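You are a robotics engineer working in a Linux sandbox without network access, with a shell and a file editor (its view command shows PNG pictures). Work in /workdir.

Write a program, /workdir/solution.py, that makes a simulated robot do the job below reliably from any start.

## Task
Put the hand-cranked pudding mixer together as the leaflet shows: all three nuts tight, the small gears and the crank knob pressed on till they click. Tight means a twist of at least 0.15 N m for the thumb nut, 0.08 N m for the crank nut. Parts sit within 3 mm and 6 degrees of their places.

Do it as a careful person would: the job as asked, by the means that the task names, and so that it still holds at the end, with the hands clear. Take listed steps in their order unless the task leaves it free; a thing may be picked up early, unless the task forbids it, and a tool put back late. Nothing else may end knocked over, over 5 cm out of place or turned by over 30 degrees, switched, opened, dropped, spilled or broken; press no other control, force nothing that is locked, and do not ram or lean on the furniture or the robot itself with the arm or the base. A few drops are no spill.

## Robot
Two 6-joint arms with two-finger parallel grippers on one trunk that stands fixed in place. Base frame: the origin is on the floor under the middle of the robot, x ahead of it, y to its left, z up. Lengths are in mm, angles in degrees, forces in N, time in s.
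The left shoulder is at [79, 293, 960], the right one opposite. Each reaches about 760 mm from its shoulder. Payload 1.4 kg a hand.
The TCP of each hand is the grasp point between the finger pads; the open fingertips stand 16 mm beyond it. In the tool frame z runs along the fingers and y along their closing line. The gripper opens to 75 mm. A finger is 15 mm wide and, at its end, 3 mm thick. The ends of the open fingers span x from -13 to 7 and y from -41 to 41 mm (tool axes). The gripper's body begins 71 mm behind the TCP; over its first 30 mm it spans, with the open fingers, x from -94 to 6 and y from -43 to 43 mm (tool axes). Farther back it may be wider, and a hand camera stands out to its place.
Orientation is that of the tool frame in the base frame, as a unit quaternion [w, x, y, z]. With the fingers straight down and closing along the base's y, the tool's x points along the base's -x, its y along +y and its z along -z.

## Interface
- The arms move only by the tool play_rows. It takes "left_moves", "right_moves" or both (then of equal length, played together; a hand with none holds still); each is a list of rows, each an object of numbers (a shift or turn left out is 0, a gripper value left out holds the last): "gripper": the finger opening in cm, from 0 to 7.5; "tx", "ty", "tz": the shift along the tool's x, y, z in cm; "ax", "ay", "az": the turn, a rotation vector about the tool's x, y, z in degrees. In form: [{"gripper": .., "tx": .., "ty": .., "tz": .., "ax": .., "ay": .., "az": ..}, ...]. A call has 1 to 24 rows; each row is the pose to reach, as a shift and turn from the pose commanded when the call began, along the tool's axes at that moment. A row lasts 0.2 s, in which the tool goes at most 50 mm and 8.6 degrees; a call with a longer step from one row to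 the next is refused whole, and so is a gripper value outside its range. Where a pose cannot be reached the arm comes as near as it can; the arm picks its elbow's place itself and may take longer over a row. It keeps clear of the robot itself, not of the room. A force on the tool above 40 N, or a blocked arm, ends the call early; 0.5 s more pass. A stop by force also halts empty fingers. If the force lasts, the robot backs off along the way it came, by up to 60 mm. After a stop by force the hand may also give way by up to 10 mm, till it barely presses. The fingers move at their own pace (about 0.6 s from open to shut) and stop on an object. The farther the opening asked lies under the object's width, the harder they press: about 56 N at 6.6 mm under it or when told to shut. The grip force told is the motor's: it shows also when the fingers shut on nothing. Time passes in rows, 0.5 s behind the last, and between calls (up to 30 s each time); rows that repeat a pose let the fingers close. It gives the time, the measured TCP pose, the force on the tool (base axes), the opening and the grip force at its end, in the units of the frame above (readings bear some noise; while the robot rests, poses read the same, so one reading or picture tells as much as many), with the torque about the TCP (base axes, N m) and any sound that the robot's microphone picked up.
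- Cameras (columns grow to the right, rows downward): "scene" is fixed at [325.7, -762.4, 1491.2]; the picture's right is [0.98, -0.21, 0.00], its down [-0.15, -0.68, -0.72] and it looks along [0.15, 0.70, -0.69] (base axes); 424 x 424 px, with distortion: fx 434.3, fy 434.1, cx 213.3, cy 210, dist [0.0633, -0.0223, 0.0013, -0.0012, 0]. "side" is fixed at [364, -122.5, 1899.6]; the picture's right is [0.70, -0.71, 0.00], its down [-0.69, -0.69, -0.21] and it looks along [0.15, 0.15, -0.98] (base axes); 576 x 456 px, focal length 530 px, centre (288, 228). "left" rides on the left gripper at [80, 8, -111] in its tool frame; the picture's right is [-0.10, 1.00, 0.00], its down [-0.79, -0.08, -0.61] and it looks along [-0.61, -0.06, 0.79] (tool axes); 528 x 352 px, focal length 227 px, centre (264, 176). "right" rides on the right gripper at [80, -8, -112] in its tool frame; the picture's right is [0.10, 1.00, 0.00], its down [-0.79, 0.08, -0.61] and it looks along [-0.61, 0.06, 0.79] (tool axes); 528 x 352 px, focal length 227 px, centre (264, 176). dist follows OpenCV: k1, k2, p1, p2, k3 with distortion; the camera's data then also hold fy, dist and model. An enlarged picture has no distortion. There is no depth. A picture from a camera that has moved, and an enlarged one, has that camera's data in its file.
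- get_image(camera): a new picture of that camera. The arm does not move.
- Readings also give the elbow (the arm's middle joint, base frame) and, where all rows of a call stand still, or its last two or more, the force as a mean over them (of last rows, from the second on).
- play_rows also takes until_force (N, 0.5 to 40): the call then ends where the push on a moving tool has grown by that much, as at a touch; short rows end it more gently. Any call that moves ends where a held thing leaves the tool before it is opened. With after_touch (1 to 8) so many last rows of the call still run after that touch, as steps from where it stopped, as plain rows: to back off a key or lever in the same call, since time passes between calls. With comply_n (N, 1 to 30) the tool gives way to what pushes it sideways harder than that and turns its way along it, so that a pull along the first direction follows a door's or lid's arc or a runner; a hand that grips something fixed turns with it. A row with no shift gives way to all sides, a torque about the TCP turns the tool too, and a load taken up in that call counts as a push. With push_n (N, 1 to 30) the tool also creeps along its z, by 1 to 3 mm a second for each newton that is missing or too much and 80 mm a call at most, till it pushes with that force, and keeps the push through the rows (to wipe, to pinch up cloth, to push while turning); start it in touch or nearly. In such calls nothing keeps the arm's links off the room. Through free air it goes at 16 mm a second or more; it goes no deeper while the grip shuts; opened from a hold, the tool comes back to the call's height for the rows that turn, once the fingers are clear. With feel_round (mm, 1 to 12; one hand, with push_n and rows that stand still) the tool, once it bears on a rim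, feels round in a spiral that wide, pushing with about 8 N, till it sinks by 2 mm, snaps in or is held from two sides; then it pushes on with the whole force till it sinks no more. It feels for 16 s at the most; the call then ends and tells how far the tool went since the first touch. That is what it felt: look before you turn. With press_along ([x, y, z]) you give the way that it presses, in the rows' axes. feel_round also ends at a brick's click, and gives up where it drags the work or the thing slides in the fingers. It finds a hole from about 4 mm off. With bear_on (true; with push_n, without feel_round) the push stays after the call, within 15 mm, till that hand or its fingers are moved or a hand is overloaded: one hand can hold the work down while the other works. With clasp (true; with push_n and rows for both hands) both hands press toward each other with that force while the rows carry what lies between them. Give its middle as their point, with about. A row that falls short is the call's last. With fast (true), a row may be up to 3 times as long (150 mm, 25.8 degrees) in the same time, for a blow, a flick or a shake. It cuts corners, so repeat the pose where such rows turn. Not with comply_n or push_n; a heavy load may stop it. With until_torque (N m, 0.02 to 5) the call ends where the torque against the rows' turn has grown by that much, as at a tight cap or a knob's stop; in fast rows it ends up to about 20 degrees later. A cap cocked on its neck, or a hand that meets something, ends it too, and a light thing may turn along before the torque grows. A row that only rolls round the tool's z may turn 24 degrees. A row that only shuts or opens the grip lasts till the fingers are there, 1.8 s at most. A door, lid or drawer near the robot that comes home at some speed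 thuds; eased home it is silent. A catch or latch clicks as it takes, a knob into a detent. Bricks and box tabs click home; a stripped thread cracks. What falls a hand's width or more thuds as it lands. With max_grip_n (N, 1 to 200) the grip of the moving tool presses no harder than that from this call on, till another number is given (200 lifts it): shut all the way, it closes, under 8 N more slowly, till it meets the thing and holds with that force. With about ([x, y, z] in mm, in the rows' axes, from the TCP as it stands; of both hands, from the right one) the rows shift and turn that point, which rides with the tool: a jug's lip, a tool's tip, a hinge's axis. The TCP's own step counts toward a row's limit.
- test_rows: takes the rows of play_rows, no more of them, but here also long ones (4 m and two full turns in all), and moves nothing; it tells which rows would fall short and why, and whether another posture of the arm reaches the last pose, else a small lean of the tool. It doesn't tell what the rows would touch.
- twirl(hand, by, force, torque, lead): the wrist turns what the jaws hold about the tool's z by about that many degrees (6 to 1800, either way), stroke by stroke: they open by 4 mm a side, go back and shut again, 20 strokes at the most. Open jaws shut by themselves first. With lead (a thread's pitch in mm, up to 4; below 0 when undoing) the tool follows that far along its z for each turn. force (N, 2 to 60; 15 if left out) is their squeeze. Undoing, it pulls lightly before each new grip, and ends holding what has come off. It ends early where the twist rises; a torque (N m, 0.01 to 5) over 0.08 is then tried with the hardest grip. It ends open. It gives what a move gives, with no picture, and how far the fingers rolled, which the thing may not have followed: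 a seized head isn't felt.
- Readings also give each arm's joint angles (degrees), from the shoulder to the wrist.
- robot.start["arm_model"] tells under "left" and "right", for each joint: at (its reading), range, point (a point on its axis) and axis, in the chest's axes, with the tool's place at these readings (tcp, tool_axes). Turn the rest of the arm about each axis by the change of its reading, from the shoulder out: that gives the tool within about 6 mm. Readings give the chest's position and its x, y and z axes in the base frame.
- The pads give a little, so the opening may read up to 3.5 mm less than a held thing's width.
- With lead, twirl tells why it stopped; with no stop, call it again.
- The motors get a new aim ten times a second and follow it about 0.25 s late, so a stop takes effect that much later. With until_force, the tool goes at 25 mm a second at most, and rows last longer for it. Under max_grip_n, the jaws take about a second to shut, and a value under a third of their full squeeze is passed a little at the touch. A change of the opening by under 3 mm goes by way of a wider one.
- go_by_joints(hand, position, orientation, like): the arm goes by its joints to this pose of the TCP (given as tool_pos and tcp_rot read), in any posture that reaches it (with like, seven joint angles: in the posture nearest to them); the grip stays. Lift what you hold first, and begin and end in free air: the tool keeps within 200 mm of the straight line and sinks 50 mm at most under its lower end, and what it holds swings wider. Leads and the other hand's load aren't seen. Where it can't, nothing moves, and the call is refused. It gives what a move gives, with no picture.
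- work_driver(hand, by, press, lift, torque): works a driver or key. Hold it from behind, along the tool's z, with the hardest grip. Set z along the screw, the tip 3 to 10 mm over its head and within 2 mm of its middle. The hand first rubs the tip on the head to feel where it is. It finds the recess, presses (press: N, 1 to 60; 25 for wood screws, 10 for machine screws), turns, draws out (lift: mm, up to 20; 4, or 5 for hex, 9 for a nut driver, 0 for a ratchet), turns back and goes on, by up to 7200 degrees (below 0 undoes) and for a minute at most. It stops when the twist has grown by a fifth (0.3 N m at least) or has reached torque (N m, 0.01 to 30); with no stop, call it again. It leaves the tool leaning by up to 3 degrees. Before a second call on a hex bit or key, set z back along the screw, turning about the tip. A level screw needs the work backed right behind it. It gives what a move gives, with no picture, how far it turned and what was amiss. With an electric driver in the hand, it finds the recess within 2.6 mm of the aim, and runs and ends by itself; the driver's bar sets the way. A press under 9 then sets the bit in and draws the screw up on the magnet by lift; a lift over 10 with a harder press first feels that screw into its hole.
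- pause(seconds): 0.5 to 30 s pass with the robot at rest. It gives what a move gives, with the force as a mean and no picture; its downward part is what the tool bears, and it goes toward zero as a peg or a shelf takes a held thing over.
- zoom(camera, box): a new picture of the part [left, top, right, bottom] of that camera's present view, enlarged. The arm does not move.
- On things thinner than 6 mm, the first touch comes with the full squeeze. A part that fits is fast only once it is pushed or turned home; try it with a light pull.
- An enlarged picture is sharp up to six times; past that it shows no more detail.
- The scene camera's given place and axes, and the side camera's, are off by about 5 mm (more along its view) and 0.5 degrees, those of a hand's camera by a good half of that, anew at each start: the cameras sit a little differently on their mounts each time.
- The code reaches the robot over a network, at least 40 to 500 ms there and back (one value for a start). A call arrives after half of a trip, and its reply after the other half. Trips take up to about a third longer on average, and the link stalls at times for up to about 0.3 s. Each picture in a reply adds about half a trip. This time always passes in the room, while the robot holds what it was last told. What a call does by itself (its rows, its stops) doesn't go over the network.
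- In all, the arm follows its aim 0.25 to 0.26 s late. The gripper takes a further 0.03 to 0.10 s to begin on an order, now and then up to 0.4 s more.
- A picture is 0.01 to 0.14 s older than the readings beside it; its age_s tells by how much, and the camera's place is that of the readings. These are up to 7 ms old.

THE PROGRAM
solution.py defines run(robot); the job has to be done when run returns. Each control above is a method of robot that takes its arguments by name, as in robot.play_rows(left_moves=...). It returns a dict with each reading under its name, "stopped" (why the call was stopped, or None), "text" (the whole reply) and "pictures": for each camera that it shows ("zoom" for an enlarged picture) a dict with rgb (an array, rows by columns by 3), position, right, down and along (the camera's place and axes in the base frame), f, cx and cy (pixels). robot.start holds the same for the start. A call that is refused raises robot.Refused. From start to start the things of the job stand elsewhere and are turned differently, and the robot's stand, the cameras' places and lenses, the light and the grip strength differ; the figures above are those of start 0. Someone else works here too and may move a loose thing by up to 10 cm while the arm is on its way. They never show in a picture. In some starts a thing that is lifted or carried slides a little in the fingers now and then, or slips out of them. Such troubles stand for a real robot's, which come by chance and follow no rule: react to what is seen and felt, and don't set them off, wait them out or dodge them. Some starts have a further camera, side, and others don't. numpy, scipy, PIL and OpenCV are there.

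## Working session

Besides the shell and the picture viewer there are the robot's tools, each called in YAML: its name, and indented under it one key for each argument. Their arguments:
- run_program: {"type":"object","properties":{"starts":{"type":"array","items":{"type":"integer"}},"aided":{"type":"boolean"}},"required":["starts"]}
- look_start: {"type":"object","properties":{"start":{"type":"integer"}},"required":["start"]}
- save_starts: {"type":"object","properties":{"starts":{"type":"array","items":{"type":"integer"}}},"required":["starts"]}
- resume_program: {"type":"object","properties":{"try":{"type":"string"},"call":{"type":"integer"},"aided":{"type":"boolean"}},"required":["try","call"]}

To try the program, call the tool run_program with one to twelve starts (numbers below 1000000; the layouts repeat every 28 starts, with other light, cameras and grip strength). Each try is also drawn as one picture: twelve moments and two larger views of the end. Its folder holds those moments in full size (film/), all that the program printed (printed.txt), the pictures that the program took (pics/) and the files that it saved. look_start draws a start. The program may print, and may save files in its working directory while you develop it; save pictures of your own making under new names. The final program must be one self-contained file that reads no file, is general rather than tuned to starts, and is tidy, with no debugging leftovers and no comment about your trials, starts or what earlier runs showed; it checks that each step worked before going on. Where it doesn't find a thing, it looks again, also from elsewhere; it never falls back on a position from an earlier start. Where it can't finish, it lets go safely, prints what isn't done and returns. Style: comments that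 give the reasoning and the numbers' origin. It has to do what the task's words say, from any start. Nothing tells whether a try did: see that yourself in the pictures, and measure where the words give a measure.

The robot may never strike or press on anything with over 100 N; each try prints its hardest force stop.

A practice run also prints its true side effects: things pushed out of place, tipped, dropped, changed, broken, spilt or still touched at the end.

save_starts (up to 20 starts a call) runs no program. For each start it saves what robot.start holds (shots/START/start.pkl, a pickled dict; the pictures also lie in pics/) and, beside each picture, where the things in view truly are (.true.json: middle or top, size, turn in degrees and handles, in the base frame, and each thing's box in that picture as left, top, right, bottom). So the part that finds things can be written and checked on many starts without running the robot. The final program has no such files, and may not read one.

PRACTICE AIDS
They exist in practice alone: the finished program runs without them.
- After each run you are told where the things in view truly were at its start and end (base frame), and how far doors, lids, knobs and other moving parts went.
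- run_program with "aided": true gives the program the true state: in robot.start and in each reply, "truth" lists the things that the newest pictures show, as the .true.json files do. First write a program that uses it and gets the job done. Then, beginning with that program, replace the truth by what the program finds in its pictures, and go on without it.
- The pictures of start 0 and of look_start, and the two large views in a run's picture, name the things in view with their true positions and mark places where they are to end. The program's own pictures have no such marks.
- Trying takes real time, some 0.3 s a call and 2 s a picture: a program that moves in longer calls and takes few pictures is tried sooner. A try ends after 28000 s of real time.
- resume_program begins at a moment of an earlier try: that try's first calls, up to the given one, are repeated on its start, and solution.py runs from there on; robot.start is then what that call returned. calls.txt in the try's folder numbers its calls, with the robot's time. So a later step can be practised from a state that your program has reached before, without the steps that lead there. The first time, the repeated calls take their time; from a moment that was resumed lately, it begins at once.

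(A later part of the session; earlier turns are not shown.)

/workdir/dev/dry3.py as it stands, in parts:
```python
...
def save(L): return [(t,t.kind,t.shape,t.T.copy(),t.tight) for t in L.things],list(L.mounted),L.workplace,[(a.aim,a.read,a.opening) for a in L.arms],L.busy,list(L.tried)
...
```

run_program:
  starts: [112,76,77,78,79,80,81,82,83,94,95,96]

```text
start 112: the program ran to its end; ended at 2266 s after 1277 calls; force stops 0; side effects: none; picture: runs/055_start112/film.png
truly, at the start (base frame, mm): mixer bowl middle [646.0, 94.0, 776.0], turned -92.0 degrees; wire beater middle [671.0, -197.0, 776.0], turned -117.0 degrees; wire beater middle [458.0, -96.0, 776.0], turned 52.0 degrees; gear bridge middle [445.0, 408.0, 751.0], turned -85.0 degrees; large gear middle [659.0, -105.0, 741.0], turned 22.0 degrees; gear cover middle [532.0, -217.0, 735.0], turned 47.0 degrees; crank arm middle [508.0, -391.0, 731.0], turned 119.0 degrees; splash lid middle [539.0, 448.0, 738.0], turned -85.0 degrees; splash lid middle [637.0, 457.0, 738.0], turned -85.0 degrees; small gear middle [419.0, 126.0, 728.0], turned 82.0 degrees; small gear middle [491.0, 91.0, 728.0], turned 157.0 degrees; thumb nut middle [404.0, -22.0, 727.0], turned 54.0 degrees; thumb nut middle [740.0, -190.0, 727.0], turned 170.0 degrees; crank nut middle [462.0, 227.0, 726.0], turned -29.0 degrees; crank knob middle [513.0, 164.0, 738.0], turned -24.0 degrees; grey lid tray middle [550.0, 417.0, 726.0], turned -85.0 degrees
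truly, at the end (base frame, mm): mixer bowl middle [482.0, 158.0, 776.0], turned -119.0 degrees; wire beater middle [500.0, 190.0, 779.0], turned -89.0 degrees; wire beater middle [464.0, 127.0, 779.0], turned 75.0 degrees; gear bridge middle [483.0, 159.0, 837.0], turned -119.0 degrees; large gear middle [483.0, 158.0, 835.0], turned 61.0 degrees; gear cover middle [483.0, 159.0, 829.0], turned 61.0 degrees; crank arm middle [472.0, 137.0, 853.0], turned -117.0 degrees; splash lid middle [428.0, 188.0, 818.0], turned 61.0 degrees; splash lid middle [540.0, 129.0, 818.0], turned -118.0 degrees; small gear middle [464.0, 127.0, 827.0], turned -75.0 degrees; small gear middle [500.0, 190.0, 827.0], turned -30.0 degrees; thumb nut middle [428.0, 61.0, 825.0], turned 77.0 degrees; thumb nut middle [536.0, 255.0, 825.0], turned 154.0 degrees; crank nut middle [483.0, 159.0, 860.0], turned 68.0 degrees; crank knob middle [460.0, 113.0, 868.0], turned -47.0 degrees; grey lid tray middle [550.0, 417.0, 726.0], turned -85.0 degrees
Trying again: the left arm was stopped on its way: stopped in row 8 (left hand): the held thing left the tool; the commanded pose is now the measured one.
The mixer is put together.

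start 76: the program ran to its end; ended at 2013 s after 1157 calls; force stops 0; side effects: none; picture: runs/055_start76/film.png
truly, at the start (base frame, mm): mixer bowl middle [551.0, 239.0, 776.0], turned -90.0 degrees; wire beater middle [301.0, 277.0, 772.0], turned -56.0 degrees; wire beater middle [538.0, -23.0, 776.0], turned -35.0 degrees; gear bridge middle [366.0, 554.0, 751.0], turned -88.0 degrees; large gear middle [425.0, -261.0, 737.0], turned 128.0 degrees; gear cover middle [408.0, -81.0, 735.0], turned -106.0 degrees; crank arm middle [566.0, -210.0, 731.0], turned -163.0 degrees; splash lid middle [462.0, 590.0, 738.0], turned -88.0 degrees; splash lid middle [560.0, 594.0, 738.0], turned -88.0 degrees; small gear middle [621.0, -38.0, 728.0], turned -69.0 degrees; small gear middle [387.0, -198.0, 728.0], turned 179.0 degrees; thumb nut middle [497.0, -215.0, 727.0], turned 10.0 degrees; thumb nut middle [265.0, -18.0, 727.0], turned -46.0 degrees; crank nut middle [280.0, 453.0, 726.0], turned -146.0 degrees; crank knob middle [412.0, 198.0, 738.0], turned -100.0 degrees; grey gear tray middle [448.0, -46.0, 732.0], turned -90.0 degrees
truly, at the end (base frame, mm): mixer bowl middle [441.0, 188.0, 776.0], turned -103.0 degrees; wire beater middle [432.0, 153.0, 779.0], turned -74.0 degrees; wire beater middle [449.0, 223.0, 779.0], turned -12.0 degrees; gear bridge middle [440.0, 187.0, 837.0], turned -103.0 degrees; large gear middle [440.0, 187.0, 835.0], turned -163.0 degrees; gear cover middle [440.0, 188.0, 829.0], turned -103.0 degrees; crank arm middle [435.0, 164.0, 853.0], turned -102.0 degrees; splash lid middle [505.0, 175.0, 818.0], turned -102.0 degrees; splash lid middle [377.0, 200.0, 818.0], turned 78.0 degrees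; small gear middle [432.0, 153.0, 827.0], turned -43.0 degrees; small gear middle [449.0, 223.0, 827.0], turned -73.0 degrees; thumb nut middle [415.0, 80.0, 825.0], turned 82.0 degrees; thumb nut middle [466.0, 296.0, 825.0], turned 58.0 degrees; crank nut middle [440.0, 187.0, 860.0], turned 128.0 degrees; crank knob middle [430.0, 137.0, 868.0], turned 69.0 degrees; grey lid tray middle [471.0, 558.0, 726.0], turned -88.0 degrees
Trying again: the left arm was stopped on its way: stopped in row 15 (left hand): the held thing left the tool; the commanded pose is now the measured one.
The mixer is put together.

start 77: the program ran to its end; ended at 2151 s after 1224 calls; force stops 0; side effects: none; picture: runs/055_start77/film.png
truly, at the start (base frame, mm): mixer bowl middle [584.0, 40.0, 776.0], turned -90.0 degrees; wire beater middle [357.0, -211.0, 776.0], turned 42.0 degrees; wire beater middle [381.0, -140.0, 776.0], turned -167.0 degrees; gear bridge middle [398.0, 374.0, 751.0], turned -100.0 degrees; large gear middle [431.0, 55.0, 737.0], turned 62.0 degrees; gear cover middle [498.0, -201.0, 735.0], turned -90.0 degrees; crank arm middle [668.0, -283.0, 731.0], turned 109.0 degrees; splash lid middle [499.0, 389.0, 738.0], turned -100.0 degrees; splash lid middle [596.0, 373.0, 738.0], turned -100.0 degrees; small gear middle [425.0, -8.0, 728.0], turned 75.0 degrees; small gear middle [698.0, -202.0, 728.0], turned -84.0 degrees; thumb nut middle [597.0, -180.0, 731.0], turned 5.0 degrees; thumb nut middle [466.0, -451.0, 727.0], turned 53.0 degrees; crank nut middle [359.0, 132.0, 726.0], turned 15.0 degrees; crank knob middle [371.0, -49.0, 738.0], turned 7.0 degrees; grey lid tray middle [502.0, 356.0, 726.0], turned -100.0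 degrees
truly, at the end (base frame, mm): mixer bowl middle [420.0, 61.0, 776.0], turned -90.0 degrees; wire beater middle [420.0, 97.0, 779.0], turned 76.0 degrees; wire beater middle [421.0, 25.0, 779.0], turned -150.0 degrees; gear bridge middle [420.0, 60.0, 837.0], turned 90.0 degrees; large gear middle [420.0, 60.0, 835.0], turned 152.0 degrees; gear cover middle [419.0, 60.0, 829.0], turned -90.0 degrees; crank arm middle [419.0, 36.0, 853.0], turned -90.0 degrees; splash lid middle [357.0, 59.0, 818.0], turned 90.0 degrees; splash lid middle [484.0, 61.0, 818.0], turned -88.0 degrees; small gear middle [420.0, 97.0, 827.0], turned 1.0 degrees; small gear middle [421.0, 25.0, 827.0], turned -29.0 degrees; thumb nut middle [419.0, 172.0, 825.0], turned 46.0 degrees; thumb nut middle [421.0, -50.0, 825.0], turned 109.0 degrees; crank nut middle [420.0, 60.0, 860.0], turned 138.0 degrees; crank knob middle [419.0, 9.0, 868.0], turned -21.0 degrees; grey lid tray middle [502.0, 356.0, 726.0], turned -100.0 degrees
Trying again: the thumb nut is not where it was.
Trying again: the bowl is not where it was.
Trying again: the left arm can't reach [500.  48. 839.].
Trying again: the bowl is not where it was.
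The mixer is put together.

start 78: the program ran to its end; ended at 1835 s after 1122 calls; force stops 0; side effects: none; picture: runs/055_start78/film.png
truly, at the start (base frame, mm): mixer bowl middle [572.0, 66.0, 776.0], turned -96.0 degrees; wire beater middle [399.0, -195.0, 776.0], turned 67.0 degrees; wire beater middle [572.0, -405.0, 772.0], turned -169.0 degrees; gear bridge middle [389.0, 359.0, 751.0], turned -83.0 degrees; large gear middle [413.0, 8.0, 737.0], turned 29.0 degrees; gear cover middle [498.0, -201.0, 735.0], turned -90.0 degrees; crank arm middle [343.0, -99.0, 731.0], turned -151.0 degrees; splash lid middle [482.0, 403.0, 738.0], turned -83.0 degrees; splash lid middle [579.0, 416.0, 738.0], turned -83.0 degrees; small gear middle [404.0, 75.0, 728.0], turned -149.0 degrees; small gear middle [345.0, 23.0, 728.0], turned 118.0 degrees; thumb nut middle [617.0, -252.0, 731.0], turned -152.0 degrees; thumb nut middle [429.0, -79.0, 727.0], turned 144.0 degrees; crank nut middle [338.0, 107.0, 726.0], turned -155.0 degrees; crank knob middle [421.0, 144.0, 738.0], turned 17.0 degrees; grey lid tray middle [494.0, 372.0, 726.0], turned -83.0 degrees
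truly, at the end (base frame, mm): mixer bowl middle [426.0, 84.0, 776.0], turned -95.0 degrees; wire beater middle [423.0, 48.0, 779.0], turned -109.0 degrees; gear bridge middle [425.0, 84.0, 837.0], turned -95.0 degrees; gear cover middle [425.0, 84.0, 829.0], turned -94.0 degrees; crank arm middle [423.0, 59.0, 853.0], turned -96.0 degrees; splash lid middle [362.0, 90.0, 818.0], turned 86.0 degrees; splash lid middle [489.0, 78.0, 818.0], turned -94.0 degrees; small gear middle [423.0, 48.0, 827.0], turned 100.0 degrees; thumb nut middle [417.0, -26.0, 825.0], turned -146.0 degrees; thumb nut middle [435.0, 195.0, 825.0], turned 99.0 degrees; crank nut middle [425.0, 84.0, 860.0], turned 151.0 degrees; crank knob middle [420.0, 33.0, 868.0], turned 102.0 degrees; grey lid tray middle [494.0, 372.0, 726.0], turned -83.0 degrees
Trying again: the small gear is not where it was.
Trying again: the crank arm is not where it was.
The mixer is put together.

start 79: the program ran to its end; ended at 1602 s after 1078 calls; force stops 0; side effects: none; picture: runs/055_start79/film.png
truly, at the start (base frame, mm): mixer bowl middle [547.0, 49.0, 776.0], turned -85.0 degrees; wire beater middle [534.0, -206.0, 776.0], turned 9.0 degrees; wire beater middle [568.0, -413.0, 772.0], turned 55.0 degrees; gear bridge middle [366.0, 385.0, 751.0], turned -97.0 degrees; large gear middle [556.0, -137.0, 741.0], turned 5.0 degrees; gear cover middle [431.0, -220.0, 735.0], turned -112.0 degrees; crank arm middle [420.0, -432.0, 731.0], turned 33.0 degrees; splash lid middle [322.0, 81.0, 734.0], turned -90.0 degrees; splash lid middle [563.0, 392.0, 738.0], turned -97.0 degrees; small gear middle [314.0, -168.0, 732.0], turned -53.0 degrees; small gear middle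 [272.0, -317.0, 728.0], turned 158.0 degrees; thumb nut middle [432.0, -345.0, 731.0], turned 23.0 degrees; thumb nut middle [327.0, -60.0, 727.0], turned -100.0 degrees; crank nut middle [398.0, 67.0, 726.0], turned -90.0 degrees; crank knob middle [592.0, 243.0, 742.0], turned -172.0 degrees; grey gear tray middle [448.0, -246.0, 732.0], turned -90.0 degrees
truly, at the end (base frame, mm): mixer bowl middle [417.0, 48.0, 776.0], turned -88.0 degrees; wire beater middle [416.0, 84.0, 779.0], turned 47.0 degrees; wire beater middle [418.0, 12.0, 779.0], turned 107.0 degrees; gear bridge middle [416.0, 48.0, 837.0], turned -88.0 degrees; large gear middle [417.0, 48.0, 835.0], turned 29.0 degrees; gear cover middle [416.0, 47.0, 829.0], turned -88.0 degrees; crank arm middle [417.0, 72.0, 853.0], turned 90.0 degrees; splash lid middle [354.0, 47.0, 818.0], turned 92.0 degrees; splash lid middle [481.0, 50.0, 818.0], turned -90.0 degrees; small gear middle [416.0, 84.0, 827.0], turned 16.0 degrees; small gear middle [418.0, 12.0, 827.0], turned 18.0 degrees; thumb nut middle [421.0, -63.0, 825.0], turned 76.0 degrees; thumb nut middle [413.0, 159.0, 825.0], turned 33.0 degrees; crank nut middle [416.0, 48.0, 860.0], turned -141.0 degrees; crank knob middle [416.0, 99.0, 868.0], turned 158.0 degrees; grey lid tray middle [470.0, 372.0, 726.0], turned -97.0 degrees
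The mixer is put together.

start 80: the program ran to its end; ended at 1644 s after 1042 calls; force stops 0; side effects: none; picture: runs/055_start80/film.png
truly, at the start (base frame, mm): mixer bowl middle [601.0, -100.0, 776.0], turned -94.0 degrees; wire beater middle [344.0, -193.0, 772.0], turned -72.0 degrees; wire beater middle [527.0, -510.0, 776.0], turned -170.0 degrees; gear bridge middle [431.0, 245.0, 751.0], turned -102.0 degrees; large gear middle [641.0, -450.0, 741.0], turned 29.0 degrees; gear cover middle [523.0, -388.0, 735.0], turned -88.0 degrees; crank arm middle [409.0, -131.0, 731.0], turned -92.0 degrees; splash lid middle [533.0, 256.0, 738.0], turned -102.0 degrees; splash lid middle [629.0, 236.0, 738.0], turned -102.0 degrees; small gear middle [430.0, -627.0, 728.0], turned -124.0 degrees; small gear middle [670.0, -268.0, 728.0], turned 55.0 degrees; thumb nut middle [464.0, -102.0, 727.0], turned -96.0 degrees; thumb nut middle [335.0, -477.0, 727.0], turned 91.0 degrees; crank nut middle [377.0, -63.0, 726.0], turned 17.0 degrees; crank knob middle [370.0, -9.0, 738.0], turned -94.0 degrees; grey lid tray middle [534.0, 223.0, 726.0], turned -102.0 degrees
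truly, at the end (base frame, mm): mixer bowl middle [421.0, -39.0, 776.0], turned -95.0 degrees; wire beater middle [418.0, -75.0, 779.0], turned -140.0 degrees; wire beater middle [424.0, -3.0, 779.0], turned -110.0 degrees; gear bridge middle [420.0, -40.0, 837.0], turned -95.0 degrees; large gear middle [420.0, -39.0, 835.0], turned 84.0 degrees; gear cover middle [420.0, -39.0, 829.0], turned 86.0 degrees; crank arm middle [418.0, -63.0, 853.0], turned -95.0 degrees; splash lid middle [357.0, -35.0, 818.0], turned 86.0 degrees; splash lid middle [485.0, -44.0, 818.0], turned -93.0 degrees; small gear middle [424.0, -3.0, 827.0], turned 100.0 degrees; small gear middle [418.0, -75.0, 827.0], turned -35.0 degrees; thumb nut middle [430.0, 72.0, 825.0], turned -95.0 degrees; thumb nut middle [411.0, -149.0, 825.0], turned 126.0 degrees; crank nut middle [420.0, -40.0, 860.0], turned 97.0 degrees; crank knob middle [416.0, -90.0, 868.0], turned -175.0 degrees; grey gear tray middle [524.0, -433.0, 732.0], turned -88.0 degrees
Trying again: the crank nut is not where it was.
The mixer is put together.

start 81: the program ran to its end; ended at 58 s after 45 calls; force stops 0; side effects: none; picture: runs/055_start81/film.png
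truly, at the start (base frame, mm): mixer bowl middle [605.0, 8.0, 776.0], turned -93.0 degrees; wire beater middle [323.0, -191.0, 772.0], turned -90.0 degrees; wire beater middle [338.0, -255.0, 772.0], turned -178.0 degrees; gear bridge middle [402.0, 341.0, 751.0], turned -101.0 degrees; large gear middle [616.0, -255.0, 741.0], turned -111.0 degrees; gear cover middle [467.0, -304.0, 735.0], turned -175.0 degrees; crank arm middle [553.0, -390.0, 735.0], turned 163.0 degrees; splash lid middle [504.0, 354.0, 738.0], turned -101.0 degrees; splash lid middle [600.0, 335.0, 738.0], turned -101.0 degrees; small gear middle [354.0, -5.0, 728.0], turned 138.0 degrees; small gear middle [415.0, 58.0, 728.0], turned 99.0 degrees; thumb nut middle [377.0, -475.0, 727.0], turned 122.0 degrees; thumb nut middle [381.0, -102.0, 727.0], turned 70.0 degrees; crank nut middle [454.0, 102.0, 726.0], turned 94.0 degrees; crank knob middle [438.0, -79.0, 738.0], turned -82.0 degrees; grey gear tray middle [498.0, -296.0, 732.0], turned -90.0 degrees
truly, at the end (base frame, mm): mixer bowl middle [605.0, 8.0, 776.0], turned -93.0 degrees; wire beater middle [323.0, -191.0, 772.0], turned -90.0 degrees; wire beater middle [338.0, -255.0, 772.0], turned -178.0 degrees; gear bridge middle [402.0, 341.0, 751.0], turned -101.0 degrees; large gear middle [616.0, -255.0, 741.0], turned -111.0 degrees; gear cover middle [467.0, -304.0, 735.0], turned -175.0 degrees; crank arm middle [553.0, -390.0, 735.0], turned 163.0 degrees; splash lid middle [504.0, 354.0, 738.0], turned -101.0 degrees; splash lid middle [600.0, 335.0, 738.0], turned -101.0 degrees; small gear middle [354.0, -5.0, 728.0], turned 138.0 degrees; small gear middle [415.0, 58.0, 728.0], turned 99.0 degrees; thumb nut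 middle [377.0, -475.0, 727.0], turned 122.0 degrees; thumb nut middle [381.0, -102.0, 727.0], turned 70.0 degrees; crank nut middle [454.0, 102.0, 726.0], turned 94.0 degrees; crank knob middle [438.0, -79.0, 738.0], turned -82.0 degrees; grey lid tray middle [506.0, 321.0, 726.0], turned -101.0 degrees
Giving up: the left hand's camera does not find the bowl. Not done: beater, bridge, thumb nut, small gear, large gear, cover, crank arm, crank nut, crank knob, splash lid.

start 82: the program ran to its end; ended at 1938 s after 1071 calls; force stops 0; side effects: none; picture: runs/055_start82/film.png
truly, at the start (base frame, mm): mixer bowl middle [579.0, 99.0, 776.0], turned -90.0 degrees; wire beater middle [334.0, -111.0, 772.0], turned 27.0 degrees; wire beater middle [594.0, -108.0, 776.0], turned -85.0 degrees; gear bridge middle [417.0, 418.0, 751.0], turned -81.0 degrees; large gear middle [692.0, -284.0, 737.0], turned 86.0 degrees; gear cover middle [459.0, -170.0, 735.0], turned 161.0 degrees; crank arm middle [317.0, -256.0, 731.0], turned 81.0 degrees; splash lid middle [508.0, 465.0, 738.0], turned -81.0 degrees; splash lid middle [605.0, 481.0, 738.0], turned -81.0 degrees; small gear middle [329.0, 3.0, 728.0], turned 178.0 degrees; small gear middle [425.0, -84.0, 732.0], turned 21.0 degrees; thumb nut middle [406.0, 71.0, 727.0], turned 75.0 degrees; thumb nut middle [448.0, -302.0, 731.0], turned -153.0 degrees; crank nut middle [442.0, 120.0, 726.0], turned -149.0 degrees; crank knob middle [443.0, 230.0, 738.0], turned 122.0 degrees; grey gear tray middle [498.0, -196.0, 732.0], turned -90.0 degrees
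truly, at the end (base frame, mm): mixer bowl middle [424.0, 67.0, 776.0], turned -131.0 degrees; wire beater middle [448.0, 94.0, 779.0], turned 50.0 degrees; wire beater middle [401.0, 40.0, 779.0], turned -71.0 degrees; gear bridge middle [425.0, 66.0, 837.0], turned -131.0 degrees; large gear middle [425.0, 66.0, 835.0], turned 110.0 degrees; gear cover middle [426.0, 67.0, 829.0], turned -131.0 degrees; crank arm middle [441.0, 84.0, 854.0], turned 48.0 degrees; splash lid middle [376.0, 106.0, 818.0], turned 49.0 degrees; splash lid middle [474.0, 25.0, 818.0], turned -131.0 degrees; small gear middle [401.0, 40.0, 827.0], turned 64.0 degrees; small gear middle [448.0, 94.0, 827.0], turned -26.0 degrees; thumb nut middle [497.0, 151.0, 825.0], turned -167.0 degrees; thumb nut middle [352.0, -17.0, 825.0], turned 151.0 degrees; crank nut middle [425.0, 66.0, 860.0], turned -64.0 degrees; crank knob middle [459.0, 104.0, 868.0], turned 64.0 degrees; grey lid tray middle [521.0, 435.0, 726.0], turned -81.0 degrees
The mixer is put together.

start 83: the program ran to its end; ended at 1661 s after 1034 calls; force stops 0; side effects: none; picture: runs/055_start83/film.png
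truly, at the start (base frame, mm): mixer bowl middle [548.0, 144.0, 776.0], turned -90.0 degrees; wire beater middle [343.0, -110.0, 776.0], turned -48.0 degrees; wire beater middle [603.0, -98.0, 772.0], turned -15.0 degrees; gear bridge middle [386.0, 494.0, 751.0], turned -101.0 degrees; large gear middle [407.0, 192.0, 737.0], turned -104.0 degrees; gear cover middle [487.0, -88.0, 735.0], turned 47.0 degrees; crank arm middle [463.0, -364.0, 731.0], turned 62.0 degrees; splash lid middle [488.0, 506.0, 738.0], turned -101.0 degrees; splash lid middle [584.0, 487.0, 738.0], turned -101.0 degrees; small gear middle [364.0, 94.0, 728.0], turned -74.0 degrees; small gear middle [336.0, 176.0, 728.0], turned -98.0 degrees; thumb nut middle [337.0, -360.0, 727.0], turned 54.0 degrees; thumb nut middle [323.0, -182.0, 731.0], turned -41.0 degrees; crank nut middle [283.0, 371.0, 726.0], turned -145.0 degrees; crank knob middle [347.0, 227.0, 738.0], turned -111.0 degrees; grey lid tray middle [489.0, 473.0, 726.0], turned -101.0 degrees
truly, at the end (base frame, mm): mixer bowl middle [389.0, 78.0, 776.0], turned -114.0 degrees; wire beater middle [404.0, 111.0, 779.0], turned 50.0 degrees; wire beater middle [374.0, 46.0, 779.0], turned 6.0 degrees; gear bridge middle [389.0, 78.0, 837.0], turned -114.0 degrees; large gear middle [390.0, 78.0, 835.0], turned 64.0 degrees; gear cover middle [390.0, 78.0, 829.0], turned 66.0 degrees; crank arm middle [400.0, 100.0, 854.0], turned 64.0 degrees; splash lid middle [449.0, 52.0, 818.0], turned -113.0 degrees; splash lid middle [333.0, 105.0, 818.0], turned 65.0 degrees; small gear middle [404.0, 111.0, 827.0], turned 6.0 degrees; small gear middle [374.0, 46.0, 827.0], turned -130.0 degrees; thumb nut middle [344.0, -23.0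, 825.0], turned 83.0 degrees; thumb nut middle [434.0, 180.0, 825.0], turned -45.0 degrees; crank nut middle [389.0, 78.0, 860.0], turned 106.0 degrees; crank knob middle [412.0, 124.0, 868.0], turned 160.0 degrees; grey lid tray middle [489.0, 473.0, 726.0], turned -101.0 degrees
Trying again: the thumb nut is just out of reach in this grip.
The mixer is put together.

start 94: the program ran to its end; ended at 1812 s after 1081 calls; force stops 0; side effects: none; picture: runs/055_start94/film.png
truly, at the start (base frame, mm): mixer bowl middle [548.0, 144.0, 776.0], turned -90.0 degrees; wire beater middle [598.0, -143.0, 772.0], turned 42.0 degrees; wire beater middle [552.0, -58.0, 776.0], turned 100.0 degrees; gear bridge middle [363.0, 431.0, 751.0], turned -84.0 degrees; large gear middle [628.0, -30.0, 737.0], turned -11.0 degrees; gear cover middle [443.0, -92.0, 735.0], turned -90.0 degrees; crank arm middle [499.0, -228.0, 735.0], turned 80.0 degrees; splash lid middle [456.0, 474.0, 738.0], turned -84.0 degrees; splash lid middle [554.0, 485.0, 738.0], turned -84.0 degrees; small gear middle [294.0, 195.0, 728.0], turned -62.0 degrees; small gear middle [662.0, -229.0, 728.0], turned 80.0 degrees; thumb nut middle [404.0, 198.0, 727.0], turned 148.0 degrees; thumb nut middle [574.0, -308.0, 727.0], turned -80.0 degrees; crank nut middle [334.0, 142.0, 726.0], turned 135.0 degrees; crank knob middle [270.0, 349.0, 738.0], turned 44.0 degrees; grey gear tray middle [443.0, -137.0, 732.0], turned -90.0 degrees
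truly, at the end (base frame, mm): mixer bowl middle [397.0, 93.0, 776.0], turned -117.0 degrees; wire beater middle [413.0, 125.0, 779.0], turned 78.0 degrees; wire beater middle [380.0, 61.0, 779.0], turned 122.0 degrees; gear bridge middle [396.0, 93.0, 837.0], turned -117.0 degrees; large gear middle [396.0, 92.0, 835.0], turned 3.0 degrees; gear cover middle [396.0, 93.0, 829.0], turned -117.0 degrees; crank arm middle [407.0, 114.0, 854.0], turned 64.0 degrees; splash lid middle [340.0, 122.0, 818.0], turned 63.0 degrees; splash lid middle [455.0, 63.0, 818.0], turned -117.0 degrees; small gear middle [380.0, 61.0, 827.0], turned 122.0 degrees; small gear middle [413.0, 125.0, 827.0], turned -12.0 degrees; thumb nut middle [447.0, 191.0, 825.0], turned 135.0 degrees; thumb nut middle [346.0, -6.0, 825.0], turned -145.0 degrees; crank nut middle [396.0, 93.0, 860.0], turned 44.0 degrees; crank knob middle [418.0, 138.0, 868.0], turned 47.0 degrees; grey lid tray middle [467.0, 443.0, 726.0], turned -84.0 degrees
The mixer is put together.

start 95: the program ran to its end; ended at 1866 s after 1104 calls; force stops 0; side effects: none; picture: runs/055_start95/film.png
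truly, at the start (base frame, mm): mixer bowl middle [602.0, 29.0, 776.0], turned -172.0 degrees; wire beater middle [457.0, -275.0, 776.0], turned 3.0 degrees; wire beater middle [718.0, -202.0, 772.0], turned 113.0 degrees; gear bridge middle [477.0, 379.0, 751.0], turned -95.0 degrees; large gear middle [404.0, -13.0, 737.0], turned -36.0 degrees; gear cover middle [548.0, -201.0, 735.0], turned -90.0 degrees; crank arm middle [587.0, -409.0, 731.0], turned 24.0 degrees; splash lid middle [576.0, 402.0, 738.0], turned -95.0 degrees; splash lid middle [674.0, 393.0, 738.0], turned -95.0 degrees; small gear middle [466.0, -415.0, 728.0], turned 61.0 degrees; small gear middle [380.0, -73.0, 728.0], turned 81.0 degrees; thumb nut middle [474.0, -172.0, 731.0], turned 46.0 degrees; thumb nut middle [417.0, -143.0, 731.0], turned 25.0 degrees; crank nut middle [384.0, 339.0, 726.0], turned -130.0 degrees; crank knob middle [433.0, 131.0, 738.0], turned -80.0 degrees; grey gear tray middle [548.0, -246.0, 732.0], turned -90.0 degrees
truly, at the end (base frame, mm): mixer bowl middle [458.0, 129.0, 776.0], turned -140.0 degrees; wire beater middle [431.0, 106.0, 779.0], turned 40.0 degrees; wire beater middle [486.0, 152.0, 779.0], turned 160.0 degrees; gear bridge middle [458.0, 129.0, 837.0], turned -140.0 degrees; large gear middle [458.0, 129.0, 835.0], turned -81.0 degrees; gear cover middle [458.0, 129.0, 829.0], turned -140.0 degrees; crank arm middle [477.0, 144.0, 853.0], turned 40.0 degrees; splash lid middle [416.0, 176.0, 818.0], turned 40.0 degrees; splash lid middle [502.0, 81.0, 818.0], turned -139.0 degrees; small gear middle [486.0, 152.0, 827.0], turned 85.0 degrees; small gear middle [431.0, 106.0, 827.0], turned 86.0 degrees; thumb nut middle [373.0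, 58.0, 825.0], turned 118.0 degrees; thumb nut middle [544.0, 200.0, 825.0], turned -5.0 degrees; crank nut middle [458.0, 129.0, 860.0], turned 121.0 degrees; crank knob middle [497.0, 161.0, 868.0], turned -71.0 degrees
The mixer is put together.

start 96: the program ran to its end; ended at 1944 s after 1076 calls; force stops 0; side effects: none; picture: runs/055_start96/film.png
truly, at the start (base frame, mm): mixer bowl middle [641.0, 50.0, 776.0], turned -89.0 degrees; wire beater middle [483.0, -36.0, 772.0], turned 100.0 degrees; wire beater middle [377.0, -423.0, 772.0], turned 27.0 degrees; gear bridge middle [464.0, 353.0, 751.0], turned -87.0 degrees; large gear middle [562.0, -334.0, 741.0], turned -134.0 degrees; gear cover middle [385.0, 35.0, 731.0], turned -94.0 degrees; crank arm middle [461.0, -450.0, 731.0], turned -75.0 degrees; splash lid middle [563.0, 407.0, 739.0], turned 92.0 degrees; splash lid middle [657.0, 396.0, 738.0], turned -87.0 degrees; small gear middle [453.0, 151.0, 728.0], turned -115.0 degrees; small gear middle [484.0, -201.0, 732.0], turned 17.0 degrees; thumb nut middle [632.0, -412.0, 727.0], turned -149.0 degrees; thumb nut middle [516.0, -156.0, 731.0], turned -103.0 degrees; crank nut middle [499.0, 170.0, 726.0], turned -172.0 degrees; crank knob middle [493.0, 22.0, 738.0], turned 74.0 degrees; grey lid tray middle [569.0, 359.0, 726.0], turned -87.0 degrees
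truly, at the end (base frame, mm): mixer bowl middle [468.0, 65.0, 776.0], turned -93.0 degrees; wire beater middle [470.0, 101.0, 779.0], turned 102.0 degrees; wire beater middle [466.0, 29.0, 779.0], turned 87.0 degrees; gear bridge middle [468.0, 64.0, 837.0], turned -92.0 degrees; large gear middle [468.0, 65.0, 835.0], turned -93.0 degrees; gear cover middle [467.0, 64.0, 829.0], turned -92.0 degrees; crank arm middle [469.0, 89.0, 853.0], turned 88.0 degrees; splash lid middle [404.0, 68.0, 818.0], turned 88.0 degrees; splash lid middle [533.0, 62.0, 818.0], turned -91.0 degrees; small gear middle [470.0, 101.0, 827.0], turned -123.0 degrees; small gear middle [466.0, 29.0, 827.0], turned 72.0 degrees; thumb nut middle [473.0, 176.0, 825.0], turned -64.0 degrees; thumb nut middle [463.0, -46.0, 825.0], turned -23.0 degrees; crank nut middle [468.0, 64.0, 860.0], turned 101.0 degrees; crank knob middle [470.0, 116.0, 868.0], turned -166.0 degrees
Trying again: the bridge is not where it was.
The mixer is put together.
```

```bash
cd /workdir && ls runs/055_start81 runs/055_start81/pics && cat runs/055_start81/calls.txt | cut -c1-220 && grep -n "does not find the bowl" -B75 -A25 src/70_sight.py
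```

```text
runs/055_start81:
calls.txt
film
film.png
pics
printed.txt
solution.py

runs/055_start81/pics:
000_left.json
000_left.png
000_right.json
000_right.png
000_scene.json
000_scene.png
000_side.json
000_side.png
004_scene.json
004_scene.png
005_side.json
005_side.png
007_left.json
007_left.png
008_zoom.json
008_zoom.png
012_left.json
012_left.png
015_left.json
015_left.png
017_left.json
017_left.png
019_left.json
019_left.png
022_left.json
022_left.png
024_left.json
024_left.png
026_left.json
026_left.png
029_left.json
029_left.png
031_left.json
031_left.png
033_left.json
033_left.png
036_left.json
036_left.png
038_left.json
038_left.png
040_left.json
040_left.png
043_left.json
043_left.png
045_left.json
045_left.png
047_left.json
047_left.png
1 3.7 s play_rows
2 6.7 s play_rows
3 6.8 s get_image
4 6.9 s get_image
5 11.4 s play_rows
6 11.5 s get_image
7 11.9 s zoom
8 13.0 s pause
9 14.7 s play_rows
10 14.7 s get_image
11 19.1 s play_rows
12 19.2 s get_image
13 21.6 s play_rows
14 21.7 s get_image
15 24.0 s play_rows
16 24.1 s get_image
17 26.0 s play_rows
18 26.1 s get_image
19 27.9 s play_rows
20 27.9 s get_image
21 29.9 s play_rows
22 29.9 s get_image
23 31.7 s play_rows
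24 31.7 s get_image
25 33.5 s play_rows
26 33.5 s get_image
27 35.3 s play_rows
28 35.4 s get_image
29 37.1 s play_rows
30 37.2 s get_image
31 39.0 s play_rows
32 39.0 s get_image
33 40.8 s play_rows
34 40.9 s get_image
35 42.7 s play_rows
36 42.7 s get_image
37 44.5 s play_rows
38 44.5 s get_image
39 46.4 s play_rows
40 46.4 s get_image
41 47.8 s pause
42 48.8 s play_rows
43 50.1 s play_rows
44 55.6 s play_rows
45 57.6 s play_rows
21-    def relief(self, but=(), level=TABLE):
22-        return Relief([thing for thing in self.things if thing not in but], level)
23-
24-    def unknown_level(self):
25-        """What has not been found may stand anywhere, and on a tray: this is how high it reaches."""
26-        return TABLE + max([kind.height + 8 for kind in self.missing() if kind.handles], default=0)
27-
28-    def loose(self):
29-        return [thing for thing in self.things if thing.kind.handles and thing not in self.mounted]
30-
31-    def go(self, arm, T, opening=None):
32-        for other in self.arms:
33-            if other is not arm:
34-                self.park(other)
35-        self.busy = arm
36-        # Loose things may have been moved unseen, so on a long way an empty hand clears them all.
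37-        tallest = max([thing.kind.height + 10 for thing in self.loose()], default=0)
38-        far = norm((T - arm.T)[:2, 3]) > 50
39-        least = max(TABLE + tallest * (far and not arm.held), self.unknown_level() + 12)
40-        arm.follow(way_to(arm, T, self.relief([arm.held]), least, opening), opening)
41-
42-    def park(self, arm):
43-        """Out to the side and high up, clear of the other arm and of the cameras' view."""
44-        T = pose(arm.linkage.base + [150, 190 * arm.side, 30], facing(50 * arm.side))
45-        if norm(arm.T[:3, 3] - T[:3, 3]) > 60:
46-            arm.follow(way_to(arm, T, self.relief([arm.held]), self.unknown_level() + 12))
47-
48-    def bowl_guesses(self, views):
49-        """Likely places of the bowl: green patches with its round outline."""
50-        poses = poses_at(np.arange(250, 850, 6), np.arange(-600, 600, 6), [TABLE], [0])
51-        scores = np.zeros(len(poses))
52-        for view in views:
53-            points, tangents, weights = view.outline(self.bowl.shape, upright([550, 0, TABLE]))
54-            wall = np.abs(np.hypot(points[:, 0], points[:, 1]) - 84) < 12
55-            red, green, blue = view.blurred(1.5).transpose(2, 0, 1) + 10
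56-            mint = ((green > 1.08 * red) & (green > blue)).astype(np.float32)
57-            mint = cv2.GaussianBlur(mint, (0, 0), 40 * view.scale([550, 0, TABLE]))
58-            share = sample(mint, view.pixels(poses[:, :3, 3] + 55 * UP))
59-            outline = view.agreement((points[wall], tangents[wall], weights[wall]), poses, 4, 80)
60-            scores = np.maximum(scores, (outline + 0.5 * share) * view.shows(poses[:, :3, 3] + 55 * UP))
61-        return [T for T, _ in peaks(poses, scores, 3, 80)]
62-
63-    def sight_bowl(self, view, yaw_known):
64-        """Fit the bowl in a view whose direction may be 9 degrees off."""
65-        shape, fits = self.bowl.shape, []
66-        yaws = [0] if yaw_known else range(0, 180, 10)
67-        swings = np.array([view.T @ pose(R=rot([x, y, 0])) @ inv(view.T)
68-                           for x in np.arange(-9, 9.1, 0.6) for y in np.arange(-9, 9.1, 0.6)])
69-        for yaw in yaws:
70-            T = self.bowl.T @ upright([0, 0, 0], yaw)
71-            scores = view.agreement(view.outline(shape, T), swings @ T, 2.5)
72-            fits += [(score, T) for T, score in peaks(swings @ T, scores, 2, 4)]
73-        fits = [fit([view], shape, T, [20, 20, 20, 4, 4, 6], reach=reach)
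74-                for _, T in sorted(fits, key=lambda pair: -pair[0])[:4] for reach in (4, 9)]
75-        best = max(fits, key=lambda found: found.score)
76-        # The rim's two edges are 3.7 mm apart, and a fit can take one for the other.
77-        tries = [fit([view], shape, shifted(best.T, 3 * way * axis), [20, 20, 20, 4, 4, 6], reach=2)
78-                 for axis in view.T[:3, :3].T for way in (-1, 1)]
79-        return max(tries + [best], key=lambda found: found.score)
80-
81-    def learn_arms(self):
82-        """Find the bowl, and learn the arms' errors by seeing it from postures that differ a lot."""
83-        for arm in self.arms:
84-            self.park(arm)
85-        fixed = [View(self.robot.get_image(camera=name)["pictures"][name])
86-                 for name in ("scene", "side") if name in self.robot.start["pictures"]]
87-        self.bowl = Thing(BOWL, upright([550, 0, TABLE]))
88-        guesses, sightings = self.bowl_guesses(fixed), []
89-        self.bowl.T = guesses.pop(0)
90-        for arm in sorted(self.arms, key=lambda arm: norm(arm.linkage.base - self.bowl.T[:3, 3])):
91-            used, pictures, seen = [], [], 0
92-            while seen < 6:
93-                middle = self.bowl.T[:3, 3] + 50 * UP
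94-                options = viewpoints(arm, middle, (300, 380), self.relief(level=self.unknown_level()), middle[0] + 100)
95-                if len(used) > 14 or not options:
96:                    raise Trouble(f"the {arm.name} hand's camera does not find the bowl")
97-                if used:
98-                    T, q, _, _ = max(options, key=lambda o: min(norm((o[1] - q) * [2, 1, 1, 1, 1, 0.5]) for q in used))
99-                else:
100-                    T, q, _, _ = min(options, key=lambda o: abs(o[2]) + abs(o[3] - 15))
101-                used.append(q)
102-                self.go(arm, T, 75)
103-                view = arm.picture()
104-                pictures.append(view)
105-                found = self.sight_bowl(view, bool(sightings))
106-                if found.score > 0.45:
107-                    close = arm.close_up(apply(found.T, self.bowl.shape.corners), 6)
108-                    arm.compare_mount()
109-                    found = fit([close], self.bowl.shape, close.T @ inv(view.T) @ found.T, [10, 10, 10, 3, 3, 3])
110-                    view = close
111-                debug("cal", arm.name, q.round(), round(found.score, 2), found.T[:3, 3].round(1))
112-                if found.score < 0.55:
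113-                    if not sightings and guesses:
114-                        self.bowl.T, used = guesses.pop(0), []
115-                    continue
116-                if not sightings:
117-                    self.bowl.T = upright([*found.T[:2, 3], TABLE], yaw_of(found.T))
118-                turn = np.kron(np.eye(2), view.T[:3, :3])
119-                # Neighbouring edge samples err alike, so a fit is less sure than its sum says.
120-                covariance = 9 * np.linalg.inv(turn.T @ found.info @ turn + 0.01 * np.eye(6))
121-                q = arm.linkage.joints(view.told @ inv(arm.told_mount), nearest=True)
```

View /workdir/runs/055_start81/film.png

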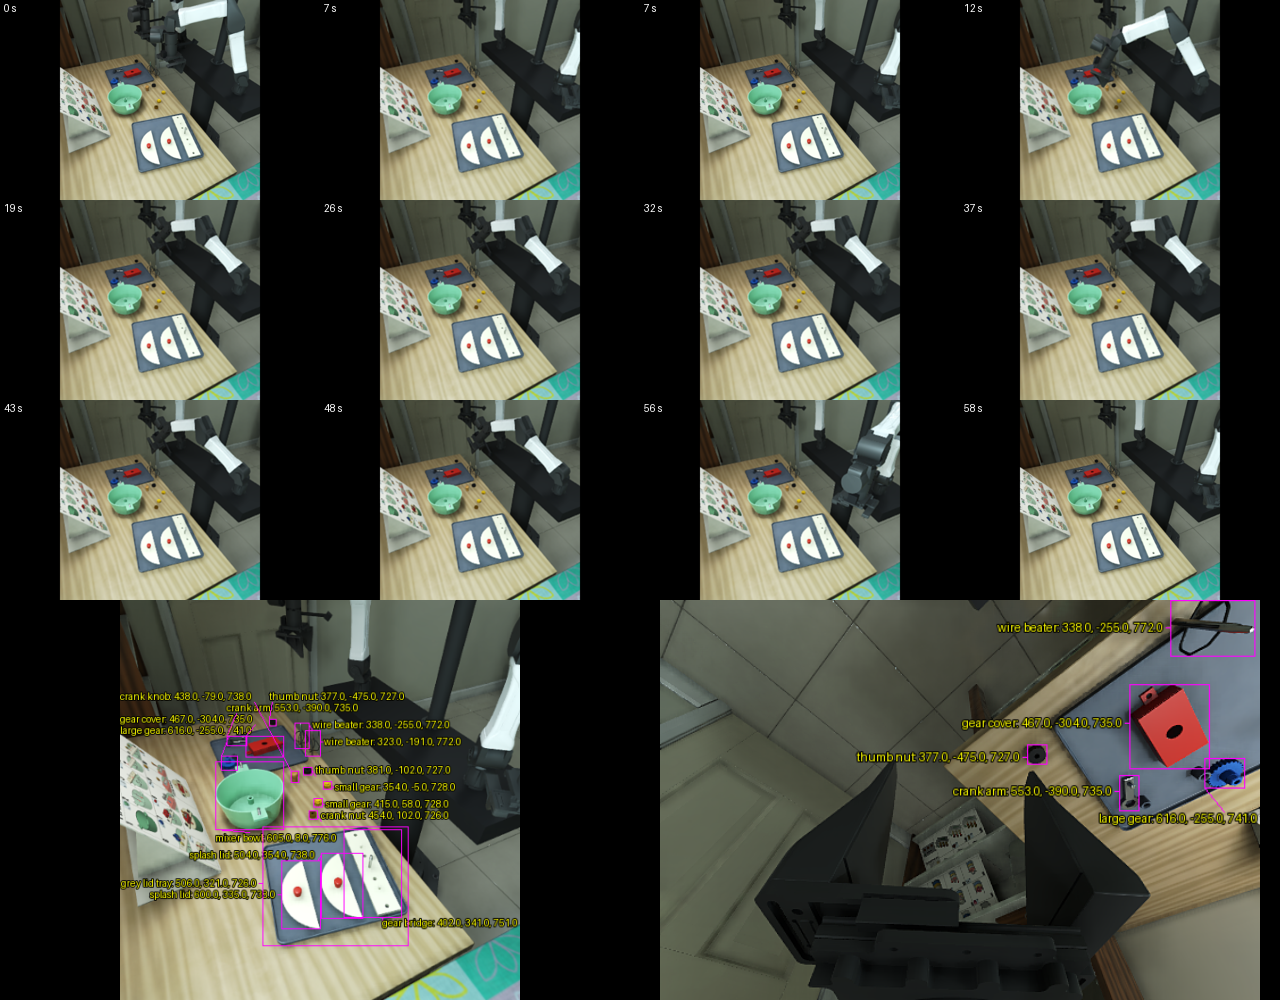

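```bash
cd /workdir && python3 - <<'EOF'
from PIL import Image
import glob
fs=['004_scene','005_side','007_left','008_zoom','012_left','015_left','017_left','019_left','047_left']
W=Image.new('RGB',(528*3,352*3))
for k,f in enumerate(fs):
    im=Image.open(f'runs/055_start81/pics/{f}.png').convert('RGB'); im.thumbnail((528,352)); W.paste(im,(528*(k%3),352*(k//3)))
W.save('/tmp/m81.png')
EOF
sed -n 121,150p src/70_sight.py; grep -n "def viewpoints" -A32 src/*.py; cat runs/055_start81/pics/007_left.json; echo; cat runs/055_start81/pics/012_left.json; echo; cat runs/055_start81/pics/015_left.json; sed -n 1,60p dev/replay.py
```

```text
                q = arm.linkage.joints(view.told @ inv(arm.told_mount), nearest=True)
                sightings.append((arm, q, inv(view.T) @ found.T, covariance))
                seen += 1
                if seen in (1, 6):
                    arm.find_mount(pictures)
                    debug("mount", gap(arm.mount, arm.told_mount).round(2))
                self.bowl.T = calibrate(self.arms, sightings, self.bowl.T)
            debug(arm.errors.round(2), self.bowl.T[:3, 3].round(1))
        self.things.append(self.bowl)
        self.middle = self.bowl.T[:3, 3]
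        self.furthest = self.middle[0] + 100

    # ---- the table ----

    def on_table(self, point):
        """How far inside the stretch that is known to be table a point lies."""
        return min(*(point[:2] - self.table[0]), *(self.table[1] - point[:2]))

    def missing(self):
        return [kind for kind in (BOWL, TRAY, TUBE) + PARTS
                if sum(thing.kind.part is kind for thing in self.things) < kind.count]

    def lose(self, thing):
        """The thing is not where it was thought to be."""
        self.things = [other for other in self.things if other is not thing]
        self.mounted = [other for other in self.mounted if other is not thing]
        self.last_seen, self.must_search = apply(thing.T, thing.kind.middle), True
        self.lost.add(thing.kind.part)

    def look_from_above(self, point, turn=0.0, distances=(300, 360, 430), arm=None):
src/60_room.py:111:def viewpoints(arm, point, distances, relief, furthest):
src/60_room.py-112-    """Clear poses, as (pose, joints, turn, tilt), whose camera sees the point past the fingertips.
src/60_room.py-113-
src/60_room.py-114-    No part of the hand goes beyond x = `furthest`, behind which the leaflet stands."""
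src/60_room.py-115-    out = point - arm.linkage.base
src/60_room.py-116-    body, found = body_of(arm), []
src/60_room.py-117-    for distance in distances:
src/60_room.py-118-        # The fingers hide the lower half of the picture; this ray is the middle of the upper half.
src/60_room.py-119-        seen = arm.mount[:3, 3] + distance * np.array([-0.34, 0, 0.94])
src/60_room.py-120-        for turn in (0, -25, 25, -50, 50, -75, 75, -100, 100):
src/60_room.py-121-            for tilt in (0, -15, 15, 30, 45):
src/60_room.py-122-                R = facing(math.degrees(math.atan2(out[1], out[0])) + turn, tilt)
src/60_room.py-123-                T = pose(point - R @ seen, R)
src/60_room.py-124-                q = arm.joints_for(T, spare=6.0)
src/60_room.py-125-                # Nearer than 220 mm to the trunk, or far across it, the other arm would be in the way.
src/60_room.py-126-                if q is not None and T[0, 3] > 220 and -75 < q[0] * arm.side < 80:
src/60_room.py-127-                    points = apply(T, body)
src/60_room.py-128-                    clear = relief.room(points, MARGIN) > MARGIN and points[:, 0].max() < furthest
src/60_room.py-129-                    if clear and not in_own_way(arm, points):
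src/60_room.py-130-                        found.append((T, q, turn, tilt))
src/60_room.py-131-    return found
src/60_room.py-132-
src/60_room.py-133-
{"position": [392.0, 116.2, 962.6], "right": [0.5586, 0.8283, 0.0419], "down": [0.2959, -0.2462, 0.923], "along": [0.7748, -0.5032, -0.3826], "f": 227.3, "cx": 264.0, "cy": 176.0, "age_s": 0.026}
{"position": [385.6, 173.5, 960.1], "right": [0.4429, 0.8956, 0.0424], "down": [0.3312, -0.2073, 0.9205], "along": [0.8332, -0.3937, -0.3883], "f": 227.3, "cx": 264.0, "cy": 176.0, "age_s": 0.036}
{"position": [223.0, -182.6, 901.5], "right": [0.9643, 0.2589, 0.0552], "down": [-0.0231, -0.1256, 0.9918], "along": [0.2636, -0.9578, -0.1151], "f": 227.3, "cx": 264.0, "cy": 176.0, "age_s": 0.035}"""replay.py RUN LASTCALL: run the present sources on the recorded pictures of a run"""
exec(open('/workdir/dev/pics.py').read())
class Done(BaseException): pass
class Replay:
    class Refused(Exception): pass
    def __init__(s,run,last=9999):
        s.d=f'/workdir/runs/{run}'; s.start=s.start0=pickle.load(open(f'/workdir/shots/{run.split("start")[1]}/start.pkl','rb')); s.seen=[]; s.truth=None; s.before=0; s.every={}
        s.calls=[l.split()[-1] for l in open(s.d+'/calls.txt') if l.split()]
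        fs=iter(pics_upto(s.d,99999)); s.files=[next(fs) if c in('get_image','zoom') else None for c in s.calls]
        s.i=0; s.last=last; s.log=[0]; s.r=dict(s.start); s.L=None; s.force={}
    def pic(s,i):
        d=json.load(open(s.files[i]+'.json')); d['rgb']=np.array(Image.open(s.files[i]+'.png').convert('RGB')); return d
    def step(s):
        s.i+=1; s.log.append(0)
        if s.i>s.last: raise Done
    def picture(s):
        while not s.files[s.i]: print('   (skip',s.i+1,s.calls[s.i],')'); s.step()
        d=s.pic(s.i); s.step(); return d
    def get_image(s,camera): return {'pictures':{camera:s.picture()}}
    def zoom(s,camera,box): return {'pictures':{'zoom':s.picture()}}
    def put(s,a,T):
        x,y,z,w=Rotation.from_matrix(T[:3,:3]).as_quat(); s.r[a.name+'_tcp_rot']=[w,x,y,z]; s.r[a.name+'_tool_pos']=T[:3,3]
    def reply(s,text=''): return dict(s.r,text=text,stopped=None)
    def pause(s,seconds):
        if s.calls[s.i]=='pause': s.step()
        for a in s.L.arms: s.put(a,a.read)
        return s.reply()
    def play_rows(s,**k):
        if s.calls[s.i]=='play_rows': s.step()
        else: print('   (extra play at',s.i+1,')')
        a=[a for a in s.L.arms if a.name+'_moves' in k][0]; rows=k[a.name+'_moves']; r=rows[-1]
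        T=a.aim@pose([10*r['tx'],10*r['ty'],10*r['tz']],rot([r['ax'],r['ay'],r['az']]))
        if s.files[s.i]:
            P=camera_pose(json.load(open(s.files[s.i]+'.json')))@inv(a.told_mount)
            if norm(gap(P,T)[:3])<40: T=P
            else: print('   (DESYNC at',s.i+1,gap(P,T).round(),')')
        s.put(a,T)
        if 'gripper' in r: s.r[a.name+'_grip_width']=10*r['gripper'] or s.want-1.5
        out=s.reply('heard a snap' if k.get('push_n',0)>=8 else ''); out.update(s.force.get(s.i,{})); return out
class R(Fitter):
    def pick(s,thing,arm,grip): s.robot.want=grip.width; return super().pick(thing,arm,grip)
def dump(L,tag): print('== STATE',tag,L.robot.i)
def replay(run,last,force={}):
    r=Replay(run,last); r.want=4; r.force=force; L=r.L=R(r)
    try:
        L.learn_arms()
        for step in STEPS: L.persist(step)
    except Done: pass
    return L
def show(L):
    for t in L.things: print('  ',t.kind.name,t.T[:3,3].round(),round(yaw_of(t.T)),round(lean_of(t.T)))
if __name__=='__main__':
    L=replay(sys.argv[1],int(sys.argv[2])); show(L); print([k.name for k in L.missing()])
```

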